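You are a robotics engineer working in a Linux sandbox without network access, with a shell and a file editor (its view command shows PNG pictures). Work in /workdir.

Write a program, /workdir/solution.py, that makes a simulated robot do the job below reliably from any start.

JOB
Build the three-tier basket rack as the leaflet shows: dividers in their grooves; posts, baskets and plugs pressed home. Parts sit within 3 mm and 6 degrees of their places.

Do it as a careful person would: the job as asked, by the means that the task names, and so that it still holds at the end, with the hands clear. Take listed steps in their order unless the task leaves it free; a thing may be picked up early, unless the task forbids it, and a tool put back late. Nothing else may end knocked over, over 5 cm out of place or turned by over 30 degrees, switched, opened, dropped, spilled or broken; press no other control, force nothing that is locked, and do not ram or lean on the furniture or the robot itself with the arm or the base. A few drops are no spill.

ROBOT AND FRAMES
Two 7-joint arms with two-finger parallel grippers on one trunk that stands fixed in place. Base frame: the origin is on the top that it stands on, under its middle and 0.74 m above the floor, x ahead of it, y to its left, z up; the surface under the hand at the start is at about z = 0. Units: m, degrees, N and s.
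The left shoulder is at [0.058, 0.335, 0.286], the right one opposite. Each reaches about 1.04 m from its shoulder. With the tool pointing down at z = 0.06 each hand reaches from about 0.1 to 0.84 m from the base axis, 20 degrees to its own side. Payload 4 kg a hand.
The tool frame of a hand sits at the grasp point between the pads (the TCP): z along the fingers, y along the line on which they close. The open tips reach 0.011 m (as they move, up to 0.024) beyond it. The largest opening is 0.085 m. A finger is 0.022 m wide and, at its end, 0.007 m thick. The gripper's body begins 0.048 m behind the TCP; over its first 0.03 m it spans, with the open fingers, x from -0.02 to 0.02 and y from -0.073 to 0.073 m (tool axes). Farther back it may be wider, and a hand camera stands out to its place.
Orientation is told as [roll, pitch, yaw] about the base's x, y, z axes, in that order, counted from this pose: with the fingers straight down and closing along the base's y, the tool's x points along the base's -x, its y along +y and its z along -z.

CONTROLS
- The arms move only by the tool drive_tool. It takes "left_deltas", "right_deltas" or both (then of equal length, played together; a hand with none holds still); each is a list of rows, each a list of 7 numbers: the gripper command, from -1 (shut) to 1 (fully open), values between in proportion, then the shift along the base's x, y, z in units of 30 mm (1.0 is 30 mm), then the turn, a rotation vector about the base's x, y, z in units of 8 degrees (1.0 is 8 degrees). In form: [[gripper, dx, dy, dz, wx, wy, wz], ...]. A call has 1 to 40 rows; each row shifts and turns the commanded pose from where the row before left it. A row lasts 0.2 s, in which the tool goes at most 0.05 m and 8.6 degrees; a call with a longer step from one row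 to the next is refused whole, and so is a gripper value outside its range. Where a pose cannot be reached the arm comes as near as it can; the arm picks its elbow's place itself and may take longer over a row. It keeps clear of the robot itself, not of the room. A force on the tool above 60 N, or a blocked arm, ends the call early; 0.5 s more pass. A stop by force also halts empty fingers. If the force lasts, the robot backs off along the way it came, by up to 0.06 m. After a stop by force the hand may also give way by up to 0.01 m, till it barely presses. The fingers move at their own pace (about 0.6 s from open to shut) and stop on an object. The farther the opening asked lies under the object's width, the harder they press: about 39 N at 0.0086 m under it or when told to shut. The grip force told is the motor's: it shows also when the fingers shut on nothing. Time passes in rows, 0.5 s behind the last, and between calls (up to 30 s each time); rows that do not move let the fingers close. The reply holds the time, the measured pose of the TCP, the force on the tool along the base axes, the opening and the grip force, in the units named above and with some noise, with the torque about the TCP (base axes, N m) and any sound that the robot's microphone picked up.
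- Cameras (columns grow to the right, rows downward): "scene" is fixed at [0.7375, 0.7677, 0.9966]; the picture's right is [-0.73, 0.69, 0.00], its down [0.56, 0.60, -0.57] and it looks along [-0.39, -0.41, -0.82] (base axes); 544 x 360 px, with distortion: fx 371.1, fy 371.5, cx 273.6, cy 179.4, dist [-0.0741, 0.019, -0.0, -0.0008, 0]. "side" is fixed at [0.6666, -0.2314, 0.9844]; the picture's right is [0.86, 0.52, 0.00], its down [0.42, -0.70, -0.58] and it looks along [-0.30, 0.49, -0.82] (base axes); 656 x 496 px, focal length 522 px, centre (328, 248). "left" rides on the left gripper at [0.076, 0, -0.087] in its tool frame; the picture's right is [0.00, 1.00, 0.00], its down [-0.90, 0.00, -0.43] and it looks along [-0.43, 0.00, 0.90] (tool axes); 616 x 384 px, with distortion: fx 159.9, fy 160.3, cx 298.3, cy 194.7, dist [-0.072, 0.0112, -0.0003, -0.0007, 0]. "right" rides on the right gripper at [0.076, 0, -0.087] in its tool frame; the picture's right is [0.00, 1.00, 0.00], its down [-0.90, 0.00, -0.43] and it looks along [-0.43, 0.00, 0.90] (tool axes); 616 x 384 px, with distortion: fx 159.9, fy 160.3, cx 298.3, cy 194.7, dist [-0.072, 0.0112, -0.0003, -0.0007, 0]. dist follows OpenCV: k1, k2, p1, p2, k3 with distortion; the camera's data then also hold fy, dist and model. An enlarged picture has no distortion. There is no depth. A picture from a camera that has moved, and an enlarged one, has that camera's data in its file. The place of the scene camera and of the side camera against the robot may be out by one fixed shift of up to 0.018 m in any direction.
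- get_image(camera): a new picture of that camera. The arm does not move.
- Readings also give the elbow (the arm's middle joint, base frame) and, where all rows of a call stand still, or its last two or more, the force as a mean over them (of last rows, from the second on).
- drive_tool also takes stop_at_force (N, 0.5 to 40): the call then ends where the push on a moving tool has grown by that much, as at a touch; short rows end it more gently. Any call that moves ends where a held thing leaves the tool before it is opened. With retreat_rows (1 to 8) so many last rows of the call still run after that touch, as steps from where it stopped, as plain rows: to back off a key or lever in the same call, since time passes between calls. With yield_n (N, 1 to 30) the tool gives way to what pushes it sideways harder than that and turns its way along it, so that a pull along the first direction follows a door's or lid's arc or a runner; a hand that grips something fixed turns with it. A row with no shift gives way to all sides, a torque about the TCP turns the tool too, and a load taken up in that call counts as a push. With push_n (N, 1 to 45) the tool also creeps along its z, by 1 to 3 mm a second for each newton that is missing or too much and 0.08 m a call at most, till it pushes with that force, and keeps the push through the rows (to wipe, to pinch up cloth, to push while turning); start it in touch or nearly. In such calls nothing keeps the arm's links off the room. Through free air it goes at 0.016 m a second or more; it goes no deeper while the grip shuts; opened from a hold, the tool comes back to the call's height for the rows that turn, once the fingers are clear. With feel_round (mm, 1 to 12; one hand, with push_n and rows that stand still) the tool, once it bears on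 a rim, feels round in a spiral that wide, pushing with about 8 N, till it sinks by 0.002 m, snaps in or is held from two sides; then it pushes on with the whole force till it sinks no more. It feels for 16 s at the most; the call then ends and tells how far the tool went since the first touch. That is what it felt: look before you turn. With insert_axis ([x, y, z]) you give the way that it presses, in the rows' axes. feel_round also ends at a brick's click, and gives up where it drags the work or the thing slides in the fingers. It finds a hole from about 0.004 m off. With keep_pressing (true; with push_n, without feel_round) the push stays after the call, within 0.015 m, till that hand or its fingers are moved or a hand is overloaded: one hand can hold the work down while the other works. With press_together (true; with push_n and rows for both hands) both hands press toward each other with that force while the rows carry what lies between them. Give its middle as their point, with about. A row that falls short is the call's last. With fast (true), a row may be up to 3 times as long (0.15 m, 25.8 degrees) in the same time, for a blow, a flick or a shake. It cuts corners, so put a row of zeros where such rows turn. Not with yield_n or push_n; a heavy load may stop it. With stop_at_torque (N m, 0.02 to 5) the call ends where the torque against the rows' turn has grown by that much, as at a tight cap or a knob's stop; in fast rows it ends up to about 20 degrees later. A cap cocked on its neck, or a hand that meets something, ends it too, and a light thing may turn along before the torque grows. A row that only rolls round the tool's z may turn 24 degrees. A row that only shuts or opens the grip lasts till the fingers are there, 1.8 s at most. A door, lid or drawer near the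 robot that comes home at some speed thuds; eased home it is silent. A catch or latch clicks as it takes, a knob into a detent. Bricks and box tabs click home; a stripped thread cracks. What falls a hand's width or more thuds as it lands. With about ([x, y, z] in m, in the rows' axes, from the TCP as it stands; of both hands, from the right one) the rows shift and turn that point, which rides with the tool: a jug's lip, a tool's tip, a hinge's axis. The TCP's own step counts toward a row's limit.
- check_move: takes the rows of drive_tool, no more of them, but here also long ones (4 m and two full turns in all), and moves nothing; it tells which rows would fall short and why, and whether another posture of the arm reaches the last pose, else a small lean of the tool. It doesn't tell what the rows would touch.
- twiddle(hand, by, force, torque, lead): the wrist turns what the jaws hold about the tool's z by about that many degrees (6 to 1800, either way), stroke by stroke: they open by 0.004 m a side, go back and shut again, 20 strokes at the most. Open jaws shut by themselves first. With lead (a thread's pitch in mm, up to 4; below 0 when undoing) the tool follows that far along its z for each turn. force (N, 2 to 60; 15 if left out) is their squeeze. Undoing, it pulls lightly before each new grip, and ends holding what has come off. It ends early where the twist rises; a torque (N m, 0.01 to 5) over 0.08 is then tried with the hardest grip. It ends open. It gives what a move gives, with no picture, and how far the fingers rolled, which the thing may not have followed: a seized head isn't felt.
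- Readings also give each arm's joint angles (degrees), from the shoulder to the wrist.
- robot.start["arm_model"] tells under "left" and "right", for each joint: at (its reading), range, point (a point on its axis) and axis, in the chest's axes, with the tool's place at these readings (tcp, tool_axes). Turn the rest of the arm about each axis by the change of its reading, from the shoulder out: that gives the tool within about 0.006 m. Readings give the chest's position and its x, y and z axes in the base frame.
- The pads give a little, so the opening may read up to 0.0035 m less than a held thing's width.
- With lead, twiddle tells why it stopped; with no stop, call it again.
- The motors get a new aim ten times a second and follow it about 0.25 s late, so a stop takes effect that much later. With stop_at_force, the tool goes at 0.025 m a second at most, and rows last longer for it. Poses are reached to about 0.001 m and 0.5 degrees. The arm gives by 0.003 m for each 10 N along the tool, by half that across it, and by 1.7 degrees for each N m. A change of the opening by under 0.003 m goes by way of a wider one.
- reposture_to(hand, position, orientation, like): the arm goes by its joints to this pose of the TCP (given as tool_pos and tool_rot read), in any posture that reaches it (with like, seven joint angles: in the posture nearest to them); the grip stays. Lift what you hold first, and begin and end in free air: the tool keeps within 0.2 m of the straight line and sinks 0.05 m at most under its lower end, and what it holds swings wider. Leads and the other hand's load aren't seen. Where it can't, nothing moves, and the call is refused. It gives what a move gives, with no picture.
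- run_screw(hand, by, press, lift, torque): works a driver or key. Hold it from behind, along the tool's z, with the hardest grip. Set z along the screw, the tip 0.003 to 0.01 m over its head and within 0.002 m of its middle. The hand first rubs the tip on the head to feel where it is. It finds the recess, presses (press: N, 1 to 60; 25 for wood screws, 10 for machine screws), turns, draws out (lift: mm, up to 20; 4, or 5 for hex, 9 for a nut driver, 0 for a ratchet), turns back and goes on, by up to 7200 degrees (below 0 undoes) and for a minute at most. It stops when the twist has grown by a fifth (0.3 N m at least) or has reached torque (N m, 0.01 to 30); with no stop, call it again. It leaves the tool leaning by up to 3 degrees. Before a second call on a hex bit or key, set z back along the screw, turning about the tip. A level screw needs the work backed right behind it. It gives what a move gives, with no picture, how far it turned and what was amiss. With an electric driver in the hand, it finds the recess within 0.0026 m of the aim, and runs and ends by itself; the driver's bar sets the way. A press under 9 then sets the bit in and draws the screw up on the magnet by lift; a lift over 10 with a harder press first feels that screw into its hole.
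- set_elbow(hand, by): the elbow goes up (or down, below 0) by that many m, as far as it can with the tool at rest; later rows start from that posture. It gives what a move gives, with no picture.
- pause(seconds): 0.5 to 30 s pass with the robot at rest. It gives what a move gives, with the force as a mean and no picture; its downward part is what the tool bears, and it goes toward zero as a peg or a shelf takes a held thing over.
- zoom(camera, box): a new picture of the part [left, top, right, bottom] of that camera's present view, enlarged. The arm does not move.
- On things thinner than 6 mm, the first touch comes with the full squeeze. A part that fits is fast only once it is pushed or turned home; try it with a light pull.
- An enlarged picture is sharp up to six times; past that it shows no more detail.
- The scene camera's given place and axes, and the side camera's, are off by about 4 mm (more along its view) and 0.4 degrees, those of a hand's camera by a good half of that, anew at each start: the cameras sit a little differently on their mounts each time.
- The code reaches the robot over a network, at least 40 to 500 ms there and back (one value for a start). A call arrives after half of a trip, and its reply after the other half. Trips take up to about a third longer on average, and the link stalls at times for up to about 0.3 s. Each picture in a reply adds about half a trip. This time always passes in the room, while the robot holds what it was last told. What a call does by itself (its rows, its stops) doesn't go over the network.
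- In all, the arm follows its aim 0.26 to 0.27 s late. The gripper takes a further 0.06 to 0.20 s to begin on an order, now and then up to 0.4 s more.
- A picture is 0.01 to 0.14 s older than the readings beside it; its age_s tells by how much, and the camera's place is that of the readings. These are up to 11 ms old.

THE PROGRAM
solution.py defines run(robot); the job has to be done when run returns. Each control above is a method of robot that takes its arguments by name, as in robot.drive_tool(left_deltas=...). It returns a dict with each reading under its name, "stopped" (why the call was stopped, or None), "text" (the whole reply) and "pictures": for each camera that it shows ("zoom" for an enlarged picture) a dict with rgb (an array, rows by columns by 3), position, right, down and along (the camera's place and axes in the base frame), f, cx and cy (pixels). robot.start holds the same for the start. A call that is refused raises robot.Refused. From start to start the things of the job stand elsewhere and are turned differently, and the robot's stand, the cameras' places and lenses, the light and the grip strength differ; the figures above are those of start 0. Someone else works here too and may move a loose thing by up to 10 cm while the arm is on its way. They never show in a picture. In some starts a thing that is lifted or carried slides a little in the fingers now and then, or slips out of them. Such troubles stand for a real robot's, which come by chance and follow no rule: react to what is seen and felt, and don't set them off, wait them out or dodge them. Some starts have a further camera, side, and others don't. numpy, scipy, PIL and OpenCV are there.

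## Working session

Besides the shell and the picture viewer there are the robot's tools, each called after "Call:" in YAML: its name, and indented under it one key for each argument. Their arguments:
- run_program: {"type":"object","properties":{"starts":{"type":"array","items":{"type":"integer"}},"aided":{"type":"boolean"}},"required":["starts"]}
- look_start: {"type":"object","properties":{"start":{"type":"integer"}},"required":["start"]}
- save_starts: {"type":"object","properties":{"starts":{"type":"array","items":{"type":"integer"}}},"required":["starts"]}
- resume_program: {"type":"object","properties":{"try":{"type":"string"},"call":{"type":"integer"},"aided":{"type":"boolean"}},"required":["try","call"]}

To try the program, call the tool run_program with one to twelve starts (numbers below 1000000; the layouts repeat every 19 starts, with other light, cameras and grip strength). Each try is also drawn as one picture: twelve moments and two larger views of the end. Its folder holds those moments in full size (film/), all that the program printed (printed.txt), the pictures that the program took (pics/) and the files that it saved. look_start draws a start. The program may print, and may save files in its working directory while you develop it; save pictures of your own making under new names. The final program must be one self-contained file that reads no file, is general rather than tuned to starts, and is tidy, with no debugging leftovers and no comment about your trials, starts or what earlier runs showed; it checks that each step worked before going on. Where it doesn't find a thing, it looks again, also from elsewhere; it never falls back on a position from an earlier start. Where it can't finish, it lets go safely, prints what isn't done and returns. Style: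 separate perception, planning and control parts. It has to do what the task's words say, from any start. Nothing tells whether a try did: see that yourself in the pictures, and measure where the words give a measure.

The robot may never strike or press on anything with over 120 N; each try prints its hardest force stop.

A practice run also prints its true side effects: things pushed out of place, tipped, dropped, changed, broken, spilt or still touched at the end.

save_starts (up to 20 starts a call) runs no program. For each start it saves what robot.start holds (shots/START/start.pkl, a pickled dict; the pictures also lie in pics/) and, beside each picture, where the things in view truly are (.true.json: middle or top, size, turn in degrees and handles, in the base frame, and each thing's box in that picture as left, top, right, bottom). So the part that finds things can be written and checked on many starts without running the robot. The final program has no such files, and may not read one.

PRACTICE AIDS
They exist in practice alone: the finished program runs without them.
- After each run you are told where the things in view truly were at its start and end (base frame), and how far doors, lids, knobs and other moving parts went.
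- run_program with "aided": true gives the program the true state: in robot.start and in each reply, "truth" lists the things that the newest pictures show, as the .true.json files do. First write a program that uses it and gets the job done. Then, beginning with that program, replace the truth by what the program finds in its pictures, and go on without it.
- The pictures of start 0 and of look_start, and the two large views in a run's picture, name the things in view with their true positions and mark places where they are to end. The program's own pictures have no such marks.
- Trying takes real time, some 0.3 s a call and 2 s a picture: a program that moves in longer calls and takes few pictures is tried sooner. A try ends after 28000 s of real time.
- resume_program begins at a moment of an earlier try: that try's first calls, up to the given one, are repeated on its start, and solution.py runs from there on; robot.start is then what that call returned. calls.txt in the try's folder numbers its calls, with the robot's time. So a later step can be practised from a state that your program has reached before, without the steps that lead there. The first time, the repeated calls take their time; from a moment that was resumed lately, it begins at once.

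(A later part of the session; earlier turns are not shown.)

```bash
cd /workdir && cat src/60_job.py
```

```text
# ======================================================================================
# The job
# ======================================================================================

class Builder:
    """Takes the leaflet's steps."""

    ENTRY = {"post": SPIGOT, "plug": PLUG_HEIGHT - PLUG_DOME, "basket": 0.010, "divider": 0.045}
    MOST_FAILURES = 12

    def __init__(self, robot):
        self.workshop = Workshop()
        self.station = Station(robot, self.workshop)
        self.scout = Scout(self.station, self.workshop)
        self.steps = leaflet()

    @property
    def open_slots(self):
        return [slot for step in self.steps for slot in step if not slot.filled]

    @property
    def loaded_arm(self):
        return next((arm for arm in self.station.arms.values() if arm.load), None)

    def seat_of(self, slot):
        return self.workshop.basket(slot.base).pose @ slot.pose

    def build(self):
        self.scout.survey()
        for step in self.steps:
            failures, trouble = 0, None
            while slots := [slot for slot in step if not slot.filled]:
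                try:
                    if trouble:
                        self.recover(trouble, slots)
                    else:
                        self.fill_one(slots)
                    trouble = None
                except Trouble as new:
                    failures, trouble = failures + 1, new
                    print(f"{slots[0].name}: {trouble}")
                    if failures > self.MOST_FAILURES:
                        raise Hopeless("a step keeps failing") from trouble

    def recover(self, trouble, slots):
        """Finds a lost part again; puts one down with which the hand keeps failing."""
        if isinstance(trouble, Lost):
            self.workshop.parts.remove(trouble.part)
            part = self.scout.find(trouble.part.kind, trouble.part.colour, trouble.place, [self.seat_of(slot) for slot in slots])
            for slot in slots:
                if part and has_entered(part.kind, part.pose, self.seat_of(slot)):
                    self.secure(part, slot)
        elif self.loaded_arm:
            self.loaded_arm.load.doubts += 1
            if self.loaded_arm.load.doubts > 2:
                self.put_down(self.loaded_arm)

    def fill_one(self, slots):
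        kind, colour, base = slots[0].kind, slots[0].colour, self.workshop.basket(slots[0].base)
        if not self.loaded_arm:
            if kind == "basket":
                slots[0].pose = self.scout.measure_posts(base)
            self.fetch(kind, colour, [self.seat_of(slot) for slot in slots])
        if self.loaded_arm.load.hold.passing:
            self.hand_over(self.loaded_arm, [self.seat_of(slot) for slot in slots])
        self.insert(self.loaded_arm, *self.bring(self.loaded_arm, base, slots))

    # --- Taking a part ---

    def choose_grasp(self, kind, colour, seats):
        """The hand and grasp for one of the loose parts."""
        if not self.workshop.loose(kind, colour) and not self.scout.find(kind, colour, None, seats):
            raise Hopeless(f"a {colour or 'further'} {kind} is not to be seen")
        for part in self.workshop.in_turn(kind, colour):
            grasps = {hand: plan_grasp(self.station.mind(hand, True).planner, self.station.arms[hand].posture, part, seats)
                      for hand in HANDS}
            for hand in sorted(filter(grasps.get, HANDS), key=lambda hand: grasps[hand].cost + 0.6 * self.station.is_parked(hand)):
                arm, grasp = self.station.arms[hand], grasps[hand]
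                if arm.planner.route(arm.posture, grasp.posture, grasp.hold.opening):
                    return hand, grasp
        raise Lost(part, "cannot be taken where it is thought to be")

    def fetch(self, kind, colour, seats):
        """Takes and lifts a loose part, after a last look at it."""
        hand, grasp = self.choose_grasp(kind, colour, seats)
        arm, part = self.station.use(hand), grasp.part
        arm.set_opening(grasp.hold.opening)
        above = shifted(grasp.pose, grasp.retreat + 0.06 * (kind == "divider" and not part.examined) * grasp.pose[:3, 1])
        arm.travel(above, arm.linkage.solve(above, near=grasp.posture)[0][0])
        examined, part.examined = part.examined, False
        if not examined and not self.scout.confirm(hand, part):
            raise Lost(part, "is not where it was seen")
        load = self.grip(arm, grasp)
        self.workshop.vacant.append(Part(kind, part.pose))
        arm.load, start = load, arm.pose
        if arm.probe(grasp.retreat, 12):
            arm.probe((start - arm.pose)[:3, 3], 4)
            self.let_go(arm, self.workshop.vacant.pop().pose, False)
            raise Lost(part, "does not come free")

    def grip(self, arm, grasp):
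        """Moves the open fingers round a part and shuts them on it; gives the load."""
        hold, way = grasp.hold, -unit(grasp.retreat)
        arm.move_to(shifted(grasp.pose, grasp.retreat))
        goal = shifted(grasp.pose, -0.008 * hold.feels * way)
        arm.probe((goal - arm.pose)[:3, 3], 6)
        blocked = (goal - arm.pose)[:3, 3] @ way > 0.003
        if not blocked:
            if gap_between(goal, arm.pose) > 0.0012:
                arm.move_to(goal)
            if hold.feels:
                arm.probe(0.012 * way, 2.5)
            arm.set_opening(0)
        if blocked or abs(arm.opening - hold.width) > min(0.004, 0.6 * hold.width):
            width = arm.opening
            arm.planner.shunned.append(grasp.pose)
            arm.set_opening(hold.opening)
            arm.glide(grasp.retreat)
            raise Trouble("the fingers met something" if blocked else f"the fingers shut at {width * 1000:.0f} mm")
        miss = (inverse(arm.pose) @ grasp.pose)[:3, 3] * (1, 0, 1)
        return Load(grasp.part, shifted(inverse(hold.pose), miss), hold, int(lean_of(grasp.part.pose) > 2))

    def hand_over(self, giver, seats):
        """Passes a part that was picked up from a fall to the other hand, which takes it by its top."""
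        taker, load = self.station.other(giver.hand), giver.load
        places = seats + [place.pose for place in self.workshop.stands(load.part.kind)]
        self.station.use(giver.hand)
        offer = plan_offer(giver.planner, taker.planner, giver.posture, taker.posture, load, places)
        if offer is None:
            raise Trouble(f"the hands cannot meet to pass the {load.part.name}")
        giver.travel(*offer)
        self.scout.measure_load(giver)
        planner = self.station.mind(taker.hand).planner
        grasp = plan_grasp(planner, taker.posture, load.part, seats, True) or plan_grasp(planner, taker.posture, load.part, places, True)
        if grasp is None:
            raise Trouble(f"the {taker.hand} hand cannot get at the {load.part.name}")
        taker.set_opening(grasp.hold.opening)
        taker.travel(shifted(grasp.pose, grasp.retreat), grasp.posture)
        taken = self.grip(taker, grasp)
        giver.load, taker.load = None, replace(taken, doubts=1)
        giver.set_opening(load.hold.opening)
        giver.glide(-0.06 * giver.pose[:3, 2])

    # --- Putting it in ---

    def bring(self, arm, base, slots):
        """Carries the load above one of the slots; gives that slot and the part's pose in it."""
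        kind = arm.load.part.kind
        for _ in range(3):
            plan = plan_seat(self.station.use(arm.hand).planner, arm.posture, arm.load, [self.seat_of(slot) for slot in slots])
            if plan is None:
                self.put_down(arm)
                raise Trouble(f"the {arm.hand} hand cannot reach its place")
            which, seat, posture = plan
            local, before = inverse(base.pose) @ seat, arm.load.pose
            arm.travel(shifted(seat @ inverse(before), HOVER[kind] * UP), posture)
            self.scout.measure_load(arm)
            if angle_between(before, arm.load.pose) < 5:
                break
        if kind != "basket":
            self.scout.measure_basket(base, self.station.cameras[arm.hand].view(transform(base.pose, HOLES), 2))
        return slots[which], base.pose @ local

    def _has_gone_in(self, arm, seat, snaps):
        """Whether a load that has touched down is in its place in the rack; a post or plug is pressed to find out."""
        kind = arm.load.part.kind
        if kind == "basket":
            self.scout.measure_load(arm)
        elif kind != "divider":
            arm.push_down(14)
        most = {"basket": 0.006, "divider": 0.008}.get(kind, 0.005)
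        return self.station.link.snaps > snaps or misplacement(kind, arm.load_pose, seat)[1] < most

    def feel_into(self, arm, seat, doubts, is_in):
        """Lowers the load toward a seat, feeling round for it until it is in; tells whether it got there."""
        kind = arm.load.part.kind
        clear = self.ENTRY[kind] + 0.007
        for offset in search_pattern(kind, seat, doubts):
            arm.move_to(shifted(seat @ inverse(arm.load.pose), offset + clear * UP), 0.0007)
            if arm.probe(-(clear + 0.008) * UP, 4) and is_in():
                return True
            arm.probe((seat[2, 3] + clear - arm.load_pose[2, 3]) * UP, 8)
        arm.glide((HOVER[kind] - clear) * UP)
        return False

    def insert(self, arm, slot, seat):
        """Sets the load into its place and lets go of it there. What has not snapped home is checked."""
        snaps = self.station.link.snaps
        if not self.feel_into(arm, seat, arm.load.doubts, lambda: self._has_gone_in(arm, seat, snaps)):
            raise Trouble(f"the {arm.load.part.name} did not go in")
        part = self.let_go(arm, seat, True)
        if slot.kind in ("post", "plug") and self.station.link.snaps > snaps:
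            slot.filled = True
        else:
            self.secure(part, slot)

    def let_go(self, arm, pose, fitted):
        part, hold, arm.load = arm.load.part, arm.load.hold, None
        part.pose, part.fitted = pose, fitted
        arm.set_opening(hold.opening)
        arm.glide(HOVER[part.kind] * UP)
        return part

    def secure(self, part, slot):
        """Makes sure by sight and by pressing on it that a part which stands in its place is home."""
        kind, seat = part.kind, turned_like(part.kind, self.seat_of(slot), part.pose)
        part.fitted, felt_home = False, False
        for presses in range(3):
            pose = self.scout.inspect(kind, part.colour, seat)
            if pose is None:
                raise Lost(part, "is not in its place")
            part.pose, part.examined = pose, True
            if not has_entered(kind, pose, seat):
                break
            if (felt_home and lean_of(pose) < 1.5) or (is_home(kind, pose, seat) and (presses or kind == "divider")):
                part.pose, part.fitted, slot.filled = shifted(seat, (pose - seat)[:3, 3] * (1, 1, 0)), True, True
                return
            felt_home = self.press(part, seat[2, 3] - pose[2, 3], self.workshop.basket(slot.base)) < 0.0015
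        raise Trouble(f"the {part.name} is not home")

    def press(self, part, sink, base):
        """Presses a finger tip on the middle of a part that should sink by so much; gives how far it stayed above that."""
        place, retreat = transform(part.pose, (0, 0, FLOOR_LEVEL if part.kind == "basket" else 0)), 0.035 * UP
        plans = {hand: plan_press(self.station.mind(hand, True).planner, self.station.arms[hand].posture, place, retreat, [part, base])
                 for hand in HANDS}
        hand = min(HANDS, key=lambda hand: plans[hand][0] + 1.5 * self.station.is_parked(hand) if plans[hand] else np.inf)
        if plans[hand] is None:
            raise Trouble(f"no hand reaches the top of the {part.name}")
        _, goal, posture = plans[hand]
        arm = self.station.use(hand)
        arm.set_opening(0)
        arm.travel(shifted(goal, retreat), posture)
        touched = arm.probe(-retreat + (sink - 0.004) * UP, 3)
        if touched:
            arm.push_down(14)
        height = arm.pose[2, 3] - goal[2, 3] - sink
        arm.glide(retreat + 0.02 * UP)
        return height if touched else np.inf

    # --- Letting go without a result ---

    def put_down(self, arm):
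        """Sets the load where such a part stood; one that is not yet held by its top goes back where it lay."""
        kind = arm.load.part.kind
        places = self.workshop.vacant[-1:] if arm.load.hold.passing else self.workshop.stands(kind)
        plan = places and plan_seat(self.station.use(arm.hand).planner, arm.posture, arm.load, [place.pose for place in places])
        if not plan:
            raise Trouble(f"there is no place to put the {arm.load.part.name} down")
        which, seat, posture = plan
        arm.travel(shifted(seat @ inverse(arm.load.pose), HOVER[kind] * UP), posture)
        if not self.feel_into(arm, seat, 2, lambda: kind in ("basket", "plug") or arm.load_pose[2, 3] - seat[2, 3] < 0.005):
            raise Trouble(f"the {arm.load.part.name} did not go back into its holder")
        self.workshop.vacant.remove(places[which])
        self.let_go(arm, seat, False)

    def lower(self, arm):
        """Lowers the load where it is, until something bears it."""
        for _ in range(4):
            if arm.probe(-0.12 * UP, 4):
                break
        self.let_go(arm, arm.load_pose, False)

    def finish(self):
        """Leaves both hands empty and clear of the work."""
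        for release in (self.put_down, self.lower):
            if self.loaded_arm:
                with reporting():
                    release(self.loaded_arm)
        for hand in HANDS:
            with reporting():
                self.station.park(hand)


@contextmanager
def reporting():
    try:
        yield
    except (Trouble, Hopeless) as trouble:
        print(f"Stopped: {trouble}.")


def run(robot):
    builder = Builder(robot)
    with reporting():
        builder.build()
    builder.finish()
    for slot in builder.open_slots:
        print(f"Not done: the {slot.name}.")
    if not builder.open_slots:
        print("The rack is built.")
```

```bash
cd /workdir; cat dev/build; cat dev/debug.py 2>/dev/null | head -150; ls dev runs
```

```text
#!/bin/bash
# dev/build            -> final file;   dev/build extra.py ... -> with debug and extras appended
cd /workdir
if [ $# -eq 0 ]; then cat src/*.py > solution.py; else cat src/*.py dev/debug.py "$@" > solution.py; fi
python -c "import ast;ast.parse(open('solution.py').read())" && wc -l solution.py


# ---------------------------------------------------------------- development only
import builtins, pickle, sys, traceback, time as _time
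np.set_printoptions(suppress=True, precision=4, linewidth=200)
_log = open('log.txt', 'w')
def log(*a): builtins.print(*a, file=_log, flush=True)
def print(*a): log('PRINT', *a); builtins.print(*a)
_call = Link.call
_n = [0]
_truth = []
_B = []
def _moved(r):
    T = r.get('truth') or []
    for t in T:
        c = np.array(t['centre']); same = [u for u in _truth if u['name'] == t['name']]
        u = min(same, key=lambda u: np.linalg.norm(c - u['centre'])) if same else None
        if u is None or np.linalg.norm(c - u['centre']) > 0.0015 or abs(t['tilt'] - u['tilt']) > 1:
            log('      TRUE', t['name'], t['centre'], 'yaw', t['yaw'], 'tilt', t['tilt']); _truth.append(t)
def ps(P): return f'{(P[:3,3]*1000).round(1)} {Rotation.from_matrix(P[:3,:3]).as_euler("xyz",degrees=True).round(1)}'
def _caller():
    names = [f.name for f in traceback.extract_stack()]
    return next((n for n in names[::-1] if n in ('_sweep', '_shots', '_examine', '_calibrate', 'confirm', 'measure_posts', '_side_view', 'measure_load', 'inspect', 'bring', 'survey') or n.startswith('x_')), names[-5])
def _logged(self, control, **a):
    _n[0] += 1
    checks, self.checks = self.checks, []
    try:
        r = _call(self, control, **a)
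    except Trouble as e:
        log(f'#{_n[0]} {control} REFUSED', str(e)[:300], a); raise
    finally:
        self.checks = checks
    if control in ('zoom', 'get_image'):
        tag = _caller()
        for k, p in r['pictures'].items():
            q = dict(p); q['readings'] = {k: v for k, v in self.readings.items() if k.startswith(('left_', 'right_', 'truth'))}; q['camera'] = a['camera']
            q['rgb'] = None; q['tag'] = tag
            if _B:
                q['mount'] = _B[0].station.cameras[a['camera']].mount.copy()
                q['parts'] = [(x.kind, x.colour, x.fitted, x.pose) for x in _B[0].workshop.parts]
                arm = _B[0].loaded_arm; q['load'] = arm and (arm.load.part.kind, arm.load.part.colour, arm.load_pose, arm.hand)
            cv2.imwrite(f'c{_n[0]:04d}.png', p['rgb'][:, :, ::-1]); pickle.dump(q, open(f'c{_n[0]:04d}.pkl', 'wb'))
        log(f'#{_n[0]} {control}', a['camera'], tag); _moved(r)
    else:
        h = a.get('hand') or ('left' if 'left_deltas' in a else 'right')
        d = ''
        if control == 'drive_tool':
            rows = np.array(a[h + '_deltas']); d = f'g={rows[-1,0]:.2f} d={(rows[:,1:4].sum(0)*30).round(1)} ' + ' '.join(f'{k[:4]}={v}' for k, v in a.items() if 'deltas' not in k and 'axis' not in k)
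        if control == 'reposture_to':
            d = f"err={((np.array(r[h+'_tool_pos'])-a['position'])*1000).round(1)} dq={np.abs(np.array(r[h+'_joint angles'])-a['like']).max():.1f}"
        log(f"#{_n[0]} t={r['t']:.1f} {h[0]} {control[:5]} {d} -> {r[h+'_tool_pos']} {r[h+'_tool_rot']} F{r[h+'_contact_force']} T{r[h+'_ft_torque']} w={r[h+'_grip_width']}", 'STOP:' + str(r['stopped'])[:90] if r['stopped'] else '')
        for l in r['text'].split('\n'):
            if not l.startswith(('t:', 'left_', 'right_', 'chest', 'stopped')) and 'allow a turn' not in l and 'as much as was asked' not in l and l.strip(): log('      >>', l[:330])
    for check in checks: check()
    return r
Link.call = _logged
def _after(owner, name, fn):
    old = getattr(owner, name) if not isinstance(owner, dict) else owner[name]
    def new(*a, **k):
        t = _time.process_time(); r = old(*a, **k); m = fn(r, *a, **k)
        if m: log(f'  @{name}', m, f'({_time.process_time() - t:.1f}s)')
        return r
    if isinstance(owner, dict): owner[name] = new
    else: setattr(owner, name, new)
_G = globals()
_after(Builder, '__init__', lambda r, s, robot: _B.append(s))
_after(_G, 'search', lambda r, v, kind, *a, **k: f'{kind} ' + ' '.join(f'{f.support:.2f}@{(middle_of(kind, f.pose)*1000).round().astype(int).tolist()}' for f in r[:10] if f.support > 0.3))
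_after(_G, 'sight_basket', lambda r, v, c, g, *a, **k: _caller() not in ('_sweep', 'survey', '_calibrate') and f'{c} ' + (f'{len(r.holes)} {ps(r.pose)} d={ps(inverse(g) @ r.pose)}' if r else 'None'))
_after(_G, 'rim_agrees', lambda r, *a: _caller() != 'survey' and str(r))
_after(_G, 'pin_down', lambda r, v, kind, pose: f'{kind} {r.support:.2f} {ps(r.pose)} mid {(middle_of(kind, r.pose) * 1000).round(1)} lean {lean_of(r.pose):.0f} from {(middle_of(kind, pose) * 1000).round()} lean {lean_of(pose):.0f}')
_after(_G, 'plan_offer', lambda r, *a: str(r and ps(r[0])))
_after(Matcher, 'best', lambda r, s, *a: _caller() != '_examine' and f'{s.kind} {r.support:.2f} {ps(r.pose)} d={ps(inverse(s._pose(np.zeros(6))) @ r.pose)} foot={((transform(r.pose, (0, 0, -HEIGHT[s.kind])) - transform(s._pose(np.zeros(6)), (0, 0, -HEIGHT[s.kind]))) * 1000).round(1)}')
def _cal(r, s, pose):
    pickle.dump({h: s.station.cameras[h].mount for h in HANDS}, open('mounts.pk', 'wb'))
    return f'{ps(r)} {[np.r_[s.station.cameras[h].mount[:3] * 1000, np.degrees(s.station.cameras[h].mount[3:])].round(2) for h in HANDS]}'
_after(Scout, '_calibrate', _cal)
_after(Scout, 'survey', lambda r, s: '\n' + '\n'.join(f'    {p.name} {ps(p.pose)}' for p in s.workshop.parts if p.kind in COUNT))
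_after(Scout, 'measure_posts', lambda r, *a: ps(r))
_after(Scout, 'inspect', lambda r, s, kind, c, seat: 'None' if r is None else f'{kind} off {(np.array(misplacement(kind, r, seat)) * 1000).round(1)}')
_after(Scout, 'find', lambda r, *a: 'None' if r is None else f'{r.name} {ps(r.pose)}')
_after(Scout, 'confirm', lambda r, s, h, p: f'{r} {ps(p.pose)}')
_after(Builder, 'choose_grasp', lambda r, *a, **k: f'===== {r[1].part.name} {r[1].part.pose[:3, 3]} {r[0]} hold {r[1].hold.cost:.2f} passing={r[1].hold.passing} cost {r[1].cost:.2f}')
_after(Builder, 'bring', lambda r, s, arm, base, slots: f'seat {ps(r[1])}')
_after(Builder, 'press', lambda r, *a, **k: f'height {r * 1000:.1f}')
_route = Planner.route
def _timed_route(self, *a, **k):
    t = _time.process_time(); r = _route(self, *a, **k); t = _time.process_time() - t
    if t > 2 or r is None: log(f'  @route {r and len(r)} ({t:.1f}s)')
    return r
Planner.route = _timed_route
_gone = Builder._has_gone_in
def _gone2(self, arm, seat, snaps):
    d0 = (arm.load_pose - seat)[:3, 3] * 1000; r = _gone(self, arm, seat, snaps)
    log('  @entered', arm.load.part.kind, r, 'touch', d0.round(1), 'then', ((arm.load_pose - seat)[:3, 3] * 1000).round(1)); return r
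Builder._has_gone_in = _gone2
_run = run
def run(robot):
    try: _run(robot)
    except Exception: log(traceback.format_exc()); builtins.print('CRASH')
dev:
build
debug.py
drops.py
e1.py
e2.py
ed.py
ev
fake.py
fake2.py
geo1.py
geo2.py
geo3.py
geo4.py
geo5.py
kin.py
kin_only.py
lg
lg2
lib0.py
mm
off.py
s1.py
tags

runs:
002_start7
003_start7
004_start0
005_start0
006_start0
007_start0
008_start0
008_start3
009_start0
009_start3
009_start5
009_start7
010_start0
010_start3
011_start15
011_start3
011_start5
011_start7
012_start0
012_start1
012_start10
012_start11
012_start12
012_start13
012_start14
012_start2
012_start4
012_start6
012_start8
012_start9
013_start0
013_start1
013_start10
013_start11
013_start2
013_start9
014_start1
015_start3
016_start10
016_start12
016_start13
016_start16
016_start17
016_start18
016_start4
016_start5
016_start6
016_start7
016_start8
016_start9
```

```bash
cd /workdir && cat dev/ev; cat dev/off.py; cat dev/drops.py; for s in 12 16 18; do echo == $s; grep -n "entered basket\|measure_posts" runs/016_start$s/log.txt | head -30; done
```

```text
#!/bin/bash
# compact event list of a run:  dev/ev runs/016_start4 [from] [to]
awk -v a=${2:-0} -v b=${3:-99999} '/^#[0-9]+/{n=substr($1,2)+0} n>=a && n<=b {print n": "$0}' $1/log.txt | grep -E "@DROP|PRINT|@find|@plan_offer|passing=True" | sed -E 's/ on the (blue|pink|yellow) basket//; s/ +/ /g; s/PRINT //' | cut -c1-130
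"""offline helpers"""
import glob,os,pickle,sys,time
exec(''.join(open(f).read() for f in sorted(glob.glob('/workdir/src/*.py'))))
sys.path.insert(0,'/workdir/tmp'); from mont import mont
np.set_printoptions(suppress=True,precision=4,linewidth=170)
def load(path,mounts=None):
    p=pickle.load(open(path+'.pkl','rb'))
    if p.get('rgb') is None: p['rgb']=cv2.imread(path+'.png')[:,:,::-1].copy()
    cam=p.get('camera') or p.get('hand')
    v=View(p,mounts[cam] if mounts and cam in mounts else np.zeros(6)); v.raw=p; v.name=os.path.basename(path); v.cam=cam; return v
def draw(v,pts,col=(255,0,0),im=None,s=2,px=False):
    if im is None: im=cv2.resize(v.rgb[:,:,::-1],None,fx=s,fy=s,interpolation=cv2.INTER_CUBIC)
    for u in (pts if px else v.project(pts)).reshape(-1,2):
        if np.abs(u).max()<5000: cv2.circle(im,(int((u[0]+.5)*s),int((u[1]+.5)*s)),1,col[::-1],-1)
    return im
def ps(P): return f'{(P[:3,3]*1000).round(1)} {Rotation.from_matrix(P[:3,:3]).as_euler("xyz",degrees=True).round(2)}'
def tool(v,h=None):
    R=v.raw['readings']; h=h or v.cam; r,p,y=R[h+'_tool_rot']; return tool_pose(R[h+'_tool_pos'],y,p,r),R[h+'_grip_width']
def views(run,tags=None):
    out=[]
    for d in sorted(glob.glob('/workdir/runs/'+run)):
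        mp=[f for f in (d+'/mounts2.pk',d+'/mounts.pk') if os.path.exists(f)]; M=pickle.load(open(mp[0],'rb')) if mp else None
        for f in sorted(glob.glob(d+'/c*.pkl')):
            if tags and pickle.load(open(f,'rb'))['tag'] not in tags: continue
            v=load(f[:-4],M); v.path=f[:-4]; v.tag=v.raw['tag']; v.run=d.split('start')[-1]; v.truth=v.raw['readings'].get('truth') or []
            for h in HANDS:
                T,w=tool(v,h)
                for c in hand_screens(w):
                    if h==v.cam: v.hide(transform(T,c))
            out.append(v)
    return out
def tpose(t):
    k=[k for k in HEIGHT if k in t['name']][0]; return level_pose(np.array(t['centre'])+(0,0,HEIGHT[k]/2),t['yaw']-90*(k=='divider'))
def show(v,kind,P,im=None,col=(255,0,0),s=2,n=200): return draw(v,outline(v,kind,P,n)[:,0],col,im,s)
def cropto(v,im,pts,s=2,size=(380,380),label=''):
    u=v.project(pts)*s; c=(u.min(0)+u.max(0))/2; h=max(np.ptp(u,axis=0).max()*0.6,40)
    A=np.array([[size[0]/2/h,0,size[0]/2-c[0]*size[0]/2/h],[0,size[0]/2/h,size[1]/2-c[1]*size[0]/2/h]]); o=cv2.warpAffine(im,A,size); cv2.putText(o,label,(4,14),0,0.45,(0,0,255),1); return o
def sheet(ims,cols=4):
    ims=list(ims)
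    while len(ims)%cols: ims.append(ims[0]*0)
    cv2.imwrite('/workdir/tmp/m.png',np.vstack([np.hstack(ims[i:i+cols]) for i in range(0,len(ims),cols)]))


# deliberate drops, to practise the recovery
DROP = {"divider": 0.45, "post": 0.3, "basket": 0.35, "plug": 0.55}
Builder.MOST_FAILURES = 16
_rng = [None]
def _release(arm, shift):
    load = arm.load; arm.load = None
    log('  @DROP', load.part.name, 'at', (arm.pose @ load.pose)[:3, 3])
    arm.command = float(np.interp(load.hold.width + 0.02, arm.OPENINGS, arm.COMMANDS)); arm._drive(np.tile(np.r_[shift, 0, 0, 0] / 3, (3, 1)))
    arm.load = load; arm.set_opening(0)
_travel = Arm.travel
def _travel2(self, pose, posture=None):
    load = self.load
    if _rng[0] is None: _rng[0] = np.random.default_rng(int(abs(self.link.robot.start['left_tool_pos'][0]) * 1e4) + SEED)
    rng = _rng[0]
    if load and not getattr(load.part, 'seen', False) and not load.doubts and not load.hold.passing:
        load.part.seen = True
        if rng.random() < DROP[load.part.kind]:
            route = [self.posture] + self.planner.route(self.posture, posture, self.opening, load)
            ends = np.cumsum([0] + [np.abs(b - a).max() for a, b in zip(route, route[1:])])
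            u = np.clip(rng.uniform(-0.05, 1.1), 0, 1) * ends[-1]
            at = lambda u: np.array([np.interp(u, ends, column) for column in np.array(route).T])
            for e, q in zip(ends[1:], route[1:]):
                if e < u: self._reposture(self.linkage.forward(q)[0][0], q)
            if u > 0: self._reposture(self.linkage.forward(at(u))[0][0], at(u))
            ahead = self.linkage.forward(at(u + 0.12))[0][0][:3, 3] - self.pose[:3, 3]
            _release(self, ahead * (u > 0))
    return _travel(self, pose, posture)
Arm.travel = _travel2
_find = Scout.find
def _find2(self, *a):
    r = _find(self, *a)
    if r: r.seen = True
    return r
Scout.find = _find2
def _build(self):
    self.scout.survey()
    for step in self.steps:
        failures, trouble = 0, None
        while slots := [slot for slot in step if not slot.filled]:
            n = len(slots)
            try:
                try:
                    if trouble: self.recover(trouble, slots)
                    else: self.fill_one(slots)
                    trouble = None
                    if sum(not s.filled for s in step) < n: failures = 0
                except Trouble as new:
                    failures, trouble = failures + 1, new
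                    print(f"{slots[0].name}: {trouble}")
                    if failures > 4: raise Hopeless("a step keeps failing")
            except Hopeless as e:
                print('GIVEN UP', slots[0].name, e)
                if slots[0].kind == 'basket' or (slots[0].kind == 'post' and getattr(slots[0], 'x', 0)): raise
                for s in slots: s.x = 1
                if self.loaded_arm: self.lower(self.loaded_arm)
                for p in self.workshop.loose(slots[0].kind):
                    if p.fallen: p.fitted = True
                slots[0].filled = True; failures, trouble = 0, None
Builder.build = _build
SEED = 0
== 12
383:#223 zoom right measure_posts
390:  @measure_posts [ -0.5   0.  105. ] [0.  0.  0.1] (1.5s)
416:  @entered basket False touch [-0.3 -0.5 10.6] then [-0.5 -0.4 10. ]
429:#250 zoom left measure_posts
436:  @measure_posts [  0.6   0.1 105. ] [0.  0.  0.2] (2.0s)
460:  @entered basket False touch [ 0.3 -0.4  9.1] then [ 0.2 -0.8  9.5]
473:#275 zoom left measure_posts
479:  @measure_posts [  0.4   0.5 105. ] [0.  0.  0.2] (1.6s)
502:  @entered basket True touch [0.2 0.8 0.6] then [ 0.1  0.8 -0. ]
717:#427 zoom right measure_posts
724:  @measure_posts [  0.5   0.6 105. ] [ 0.   0.  -0.2] (3.4s)
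767:#447 zoom right measure_posts
773:  @measure_posts [  1.   -0.1 105. ] [ 0.   0.  -0.1] (2.0s)
795:  @entered basket False touch [0.3 0.4 9. ] then [ 0.1 -0.1  8.8]
813:#477 zoom right measure_posts
820:  @measure_posts [  1.3  -0.9 105. ] [0.  0.  0.2] (3.4s)
846:  @entered basket False touch [ 0.  -0.2 10.2] then [-0.3  0.2 10.3]
== 16
507:#315 zoom left measure_posts
514:  @measure_posts [  0.7   0.2 105. ] [0.  0.  0.1] (1.1s)
549:#331 zoom left measure_posts
555:  @measure_posts [  0.5   0.  105. ] [0.  0.  0.1] (1.6s)
574:  @entered basket False touch [ 0.4 -0.4  5.4] then [0.  0.5 5.5]
582:  @entered basket False touch [ 2.4 -0.3 10.3] then [ 2.7 -0.4 10.2]
589:  @entered basket False touch [-2.1 -0.3 10.7] then [-2.3 -0.1 10.4]
596:  @entered basket False touch [ 1.   1.7 10.2] then [ 0.9  1.4 10.2]
603:  @entered basket False touch [-1.5 -2.1 10.1] then [-1.5 -2.2 10.2]
611:  @entered basket False touch [-1.2  2.1 10.7] then [-0.9  2.2 10.7]
618:  @entered basket False touch [ 1.3 -2.1  5.9] then [ 1.1 -1.1  6. ]
631:#379 zoom left measure_posts
638:  @measure_posts [ -0.   -1.3 105. ] [0.  0.  0.2] (1.9s)
660:  @entered basket False touch [0.4 0.3 5.3] then [0.1 0.9 5.3]
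== 18
638:#441 zoom right measure_posts
647:  @measure_posts [ -0.5  -0.2 105. ] [ 0.   0.  -0.1] (1.8s)
671:  @entered basket False touch [-0.2 -0.5  8. ] then [-0.3 -0.2  7.8]
686:#468 zoom right measure_posts
692:  @measure_posts [ -1.   -0.1 105. ] [ 0.   0.  -0.2] (1.2s)
718:#479 zoom right measure_posts
724:  @measure_posts [ -1.   -0.2 105. ] [ 0.   0.  -0.1] (1.2s)
744:  @entered basket False touch [-0.   0.1  5.2] then [-0.7  0.3  4.5]
```

```bash
cd /workdir && cat dev/fake.py; for s in 015_start3 016_start{4,5,6,7,8,9,10,13,17}; do echo == $s; grep -n "entered basket\|measure_posts" runs/$s/log.txt | head -12; done
```

```text
"""dry run of the job with an ideal robot and given perception: python dev/fake.py 0,1,2"""
import sys,os,pickle,numpy as np,time,glob,json
os.makedirs('/workdir/tmp/fake',exist_ok=True); os.chdir('/workdir/tmp/fake')
SRC=''.join(open(f).read() for f in sorted(glob.glob('/workdir/src/*.py')))
exec(SRC)
class Fake:
    class Refused(Exception): pass
    def __init__(s,n):
        s.start=pickle.load(open(f'/workdir/shots/{n}/start.pkl','rb')); s.r=dict(s.start); s.r['text']=''; s.L={h:Linkage(s.start,h) for h in HANDS}
        s.q={h:np.radians(s.start[h+'_joint angles']) for h in HANDS}; s.width={h:0 for h in HANDS}; s.far=0; s.high=0; s.pics=0
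    def out(s,h):
        P=s.L[h].forward(s.q[h])[0][0]
        s.r[h+'_tool_pos']=P[:3,3].round(4).tolist(); s.r[h+'_tool_rot']=Rotation.from_matrix(P[:3,:3]@FINGERS_DOWN).as_euler('xyz',degrees=True).round(1).tolist(); s.r[h+'_joint angles']=np.degrees(s.q[h]).round(1).tolist()
        if B and B[0].loaded_arm: s.far=max(s.far,P[0,3]); s.high=max(s.high,P[2,3])
        return dict(s.r,pictures={})
    def reposture_to(s,hand,position,orientation,like):
        s.r['text']=''; s.r['stopped']=None; s.r['t']+=0.8+0.052*np.abs(np.array(like)-np.degrees(s.q[hand])).max(); s.q[hand]=np.radians(like); return s.out(hand)
    def drive_tool(s,left_deltas=None,right_deltas=None,**kw):
        h='left' if left_deltas else 'right'; rows=np.array(left_deltas or right_deltas); P=s.L[h].forward(s.q[h])[0][0]
        d=rows[:,1:4].sum(0)*0.03; s.r['stopped']=None; arm=B[0].station.arms[h]
        if kw.get('stop_at_force') in (3,4) and d[2]<0: d[2]+=0.008 if kw['stop_at_force']==4 else 0.004; s.r['stopped']='force'
        if kw.get('stop_at_force')==2.5: d*=0.75
        P[:3,3]+=d; s.q[h]=s.L[h].solve(P,near=s.q[h])[0][0]; s.r['t']+=0.2*len(rows)+0.7
        s.r['text']='heard: snap' if 'push_n' in kw else ''
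        s.r[h+'_grip_width']=max(s.width[h],float(np.interp(rows[-1,0],Arm.COMMANDS,Arm.OPENINGS)))
        if rows[-1,0]>-1 and s.held.get(h): s.width[h]=0
        s.held[h]=rows[-1,0]==-1 and s.width[h]>0
        return s.out(h)
    held={}
    def zoom(s,camera,box):
        s.pics+=1; p=dict(s.start['pictures'][camera]); p['rgb']=p['rgb']*0; return dict(s.r,pictures={'zoom':p})
B=[]
def truth(n):
    T={}
    for f in glob.glob(f'/workdir/shots/{n}/pics/*.true.json'):
        j=json.load(open(f))
        for t in (j if isinstance(j,list) else next(v for v in j.values() if isinstance(v,list))): T[t['name'],tuple(t['centre'])]=t
    return list(T.values())
def setup(n,R,plugs):
    T=truth(n); dx=0.05*(n==12)
    def tp(t):
        k=[k for k in HEIGHT if k in t['name']][0]; return level_pose(np.array(t['centre'])+(0,0,HEIGHT[k]/2),t['yaw']-90*(k=='divider'))
    def nb(s,colour,views):
        t=[t for t in T if colour in t['name']]
        if colour=='blue': s.workshop.add(Part('basket',s._calibrate(level_pose((0.218+dx,0.3,BLUE_TOP),90)),'blue',True))
        else: s.workshop.add(Part('basket',tp(t[0]) if t else level_pose((0.218+dx,0.62,0.06),90),colour))
    def note(s,kind,fits):
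        P={'post':[level_pose((x+dx,y,0.1195)) for x in (.35,.415) for y in (-.105,-.059,-.013,.033)],'divider':[level_pose((.385+dx,y,.061)) for y in (.55,.595,.64,.685)],
           'plug':([tp(t) for t in T if 'plug' in t['name']]+[level_pose(p) for p in plugs])[:4]}[kind]
        rng=np.random.default_rng(n)
        for i,p in enumerate(P):
            s.workshop.add(Part(kind,p))
            if FALL and i%2==0:
                while True:
                    q=shifted(lying(kind,BOARD)[-rng.integers(1,18)*(1 if kind=='plug' else 2) if i else -1],(rng.uniform(.12,.46),rng.uniform(-.1,.6),0))
                    if len(s.workshop.near(middle_of(kind,q),0.03 if kind=='plug' else 0.06))==1: break
                [x for x in s.workshop.parts if x.kind==kind][-1].pose=q
    globals()['search']=lambda *a,**k: []
    Scout.inspect=lambda s,kind,c,seat: seat
    def fd(s,kind,c,place,seats): print('FIND',kind); return None
    Scout.find=fd
    Scout._note_basket=nb; Scout._note=note
    Scout.confirm=lambda s,h,p: True
    Scout.measure_basket=lambda *a,**k: None
    Scout.measure_load=lambda *a,**k: None
    def cal(s,pose):
        for hand in HANDS:
            s.station.use(hand)
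            for wrist, distance, slant in ((-100, 0.20, 10), (-30, 0.27, 45), (35, 0.32, 8), (100, 0.22, 30)):
                if not s.station.look(hand, transform(pose, BASKET_HULL), distance, slant, wrist=wrist): print('no calib look',hand,wrist)
        return pose
    Scout._calibrate=cal
    Matcher.best=lambda s,*a: Fit(s._pose(np.zeros(6)),1,1)
    Builder.__init__=lambda s,r,o=INIT: (o(s,r),B.insert(0,s))[0]
    def cg(s,*a,o=CG,**k):
        t=time.time(); r=o(s,*a,**k); pass
        if V: print(f"t={R.r['t']:.0f} {r[1].part.name} {r[1].part.pose[:3,3].round(3)} {r[0]} hold {r[1].hold.cost:.2f} cost {r[1].cost:.2f} ({time.time()-t:.1f}s) far {R.far:.2f} high {R.high:.2f}"); R.far=R.high=0
        R.costs.append(f'{r[0][0]}{r[1].cost:.1f}'); return r
    Builder.choose_grasp=cg
    def gr(s,arm,grasp,o=GR):
        R.width[arm.hand]=grasp.hold.width; return o(s,arm,grasp)
    Builder.grip=gr
    def pr(s,*a,o=PR,**k): o(s,*a,**k); return 0
    Builder.press=pr
INIT,CG,PR,GR=Builder.__init__,Builder.choose_grasp,Builder.press,Builder.grip
FALL=os.environ.get('FALL')
if __name__=='__main__':
  V=len(sys.argv)>2
  for n in eval(f'[{sys.argv[1]}]'):
    R=Fake(n); R.costs=[]; B.clear(); setup(n,R,[(0.171,0.147,0.035),(0.488,-0.151,0.023),(0.323,0.308,0.035),(0.49,0.437,0.023)])
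    t=time.time(); run(R); print(n,' '.join(R.costs),f"sim {R.r['t']:.0f} wall {time.time()-t:.0f} pics {R.pics} far {R.far:.2f}")
== 015_start3
384:#232 zoom left measure_posts
391:  @measure_posts [  0.1  -0.  105. ] [0.  0.  0.2] (2.0s)
420:  @entered basket True touch [-0.5  1.   0.4] then [-0.6  1.2  0.2]
586:#348 zoom left measure_posts
593:  @measure_posts [  0.3   0.5 105. ] [ 0.  0. -0.] (2.0s)
624:  @entered basket True touch [-0.6 -0.2 -0.9] then [-0.6  0.  -0.8]
== 016_start4
669:#434 zoom left measure_posts
677:  @measure_posts [  0.1   0.7 105. ] [0.  0.  0.2] (1.8s)
702:  @entered basket True touch [-0.6  0.4  0.1] then [-0.3  0.4 -0.3]
937:#587 zoom left measure_posts
944:  @measure_posts [  0.4   1.2 105. ] [ 0.   0.  -0.3] (1.7s)
969:  @entered basket True touch [ 0.3 -0.2  1.2] then [ 0.1 -0.7  0.9]
== 016_start5
306:#172 zoom left measure_posts
314:  @measure_posts [  0.3   0.5 105. ] [0. 0. 0.] (1.8s)
340:  @entered basket True touch [-0.8  1.1  0.5] then [-0.9  0.7  0.4]
1133:#699 zoom left measure_posts
1139:  @measure_posts [  0.   -0.6 105. ] [0. 0. 0.] (1.7s)
1189:  @entered basket True touch [ 0.5 -0.4 -0.2] then [-0.2 -0.8 -0.3]
== 016_start6
445:#279 zoom left measure_posts
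452:  @measure_posts [  0.3   0.4 105. ] [0. 0. 0.] (2.1s)
481:  @entered basket True touch [-0.5  0.5  0.1] then [-0.5  0.8  0.3]
823:#535 zoom left measure_posts
829:  @measure_posts [ -0.    0.8 105. ] [0.  0.  0.1] (1.4s)
873:#550 zoom left measure_posts
879:  @measure_posts [  0.    0.6 105. ] [0. 0. 0.] (1.4s)
917:  @entered basket True touch [0.5 1.2 0.5] then [0.  1.  0.6]
== 016_start7
373:#223 zoom left measure_posts
380:  @measure_posts [  0.4   0.2 105. ] [0.  0.  0.1] (1.4s)
406:  @entered basket True touch [-0.3 -0.3  1.1] then [0.  0.2 0.5]
569:#337 zoom left measure_posts
579:  @measure_posts [  0.    0.5 105. ] [ 0.   0.  -0.2] (2.0s)
606:  @entered basket True touch [ 0.1  0.4 -0.2] then [ 0.   0.5 -0.3]
== 016_start8
417:#251 zoom right measure_posts
425:  @measure_posts [ -0.   0. 105.] [ 0.   0.  -0.1] (1.9s)
458:#267 zoom right measure_posts
464:  @measure_posts [ -0.5  -0.4 105. ] [ 0.   0.  -0.1] (2.3s)
487:  @entered basket True touch [-0.5  0.2 -1. ] then [-0.3  0.2 -0.3]
732:#443 zoom left measure_posts
739:  @measure_posts [  0.4   0.1 105. ] [ 0.   0.  -0.2] (1.9s)
768:#465 zoom left measure_posts
774:  @measure_posts [  0.3  -0.5 105. ] [ 0.  0. -0.] (2.4s)
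803:  @entered basket True touch [0.8 0.2 0. ] then [ 0.5  0.2 -0.2]
== 016_start9
334:#194 zoom left measure_posts
341:  @measure_posts [  0.    0.2 105. ] [0.  0.  0.1] (2.1s)
373:  @entered basket True touch [-0.3  0.1  0. ] then [-1.  -0.  -0.2]
577:#341 zoom left measure_posts
584:  @measure_posts [  0.1   0.3 105. ] [ 0.   0.  -0.1] (1.9s)
612:  @entered basket True touch [0.6 0.5 0.9] then [ 0.6  0.4 -0.3]
== 016_start10
414:#247 zoom left measure_posts
420:  @measure_posts [  0.4   0.1 105. ] [0.  0.  0.1] (1.9s)
446:  @entered basket True touch [ 0.2 -0.7  0.4] then [-0.5 -0.3  0.7]
598:#352 zoom left measure_posts
605:  @measure_posts [  0.3   0.1 105. ] [0. 0. 0.] (2.2s)
636:#367 zoom left measure_posts
642:  @measure_posts [  0.    0.1 105. ] [0.  0.  0.1] (1.8s)
665:  @entered basket True touch [ 0.4  0.1 -0.1] then [-0.2 -0.2 -0.4]
== 016_start13
398:#239 zoom left measure_posts
405:  @measure_posts [  0.3   0.5 105. ] [ 0.  0. -0.] (1.8s)
432:  @entered basket True touch [ 0.3 -0.2 -0.2] then [ 0.1  0.1 -0.2]
900:#574 zoom left measure_posts
907:  @measure_posts [  0.3   0.9 105. ] [0.  0.  0.1] (1.2s)
933:  @entered basket True touch [ 0.2  1.2 -0. ] then [ 0.1  1.1 -0. ]
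== 016_start17
466:#289 zoom left measure_posts
473:  @measure_posts [  0.4   0.1 105. ] [0. 0. 0.] (1.6s)
499:  @entered basket True touch [-0.7  0.5  0.2] then [-0.7  1.   0.1]
1060:#644 zoom left measure_posts
1068:  @measure_posts [  0.3   0.1 105. ] [ 0.   0.  -0.1] (1.7s)
1106:  @entered basket True touch [-0.3  0.2 -0.1] then [-0.5  0.1 -0.4]
```

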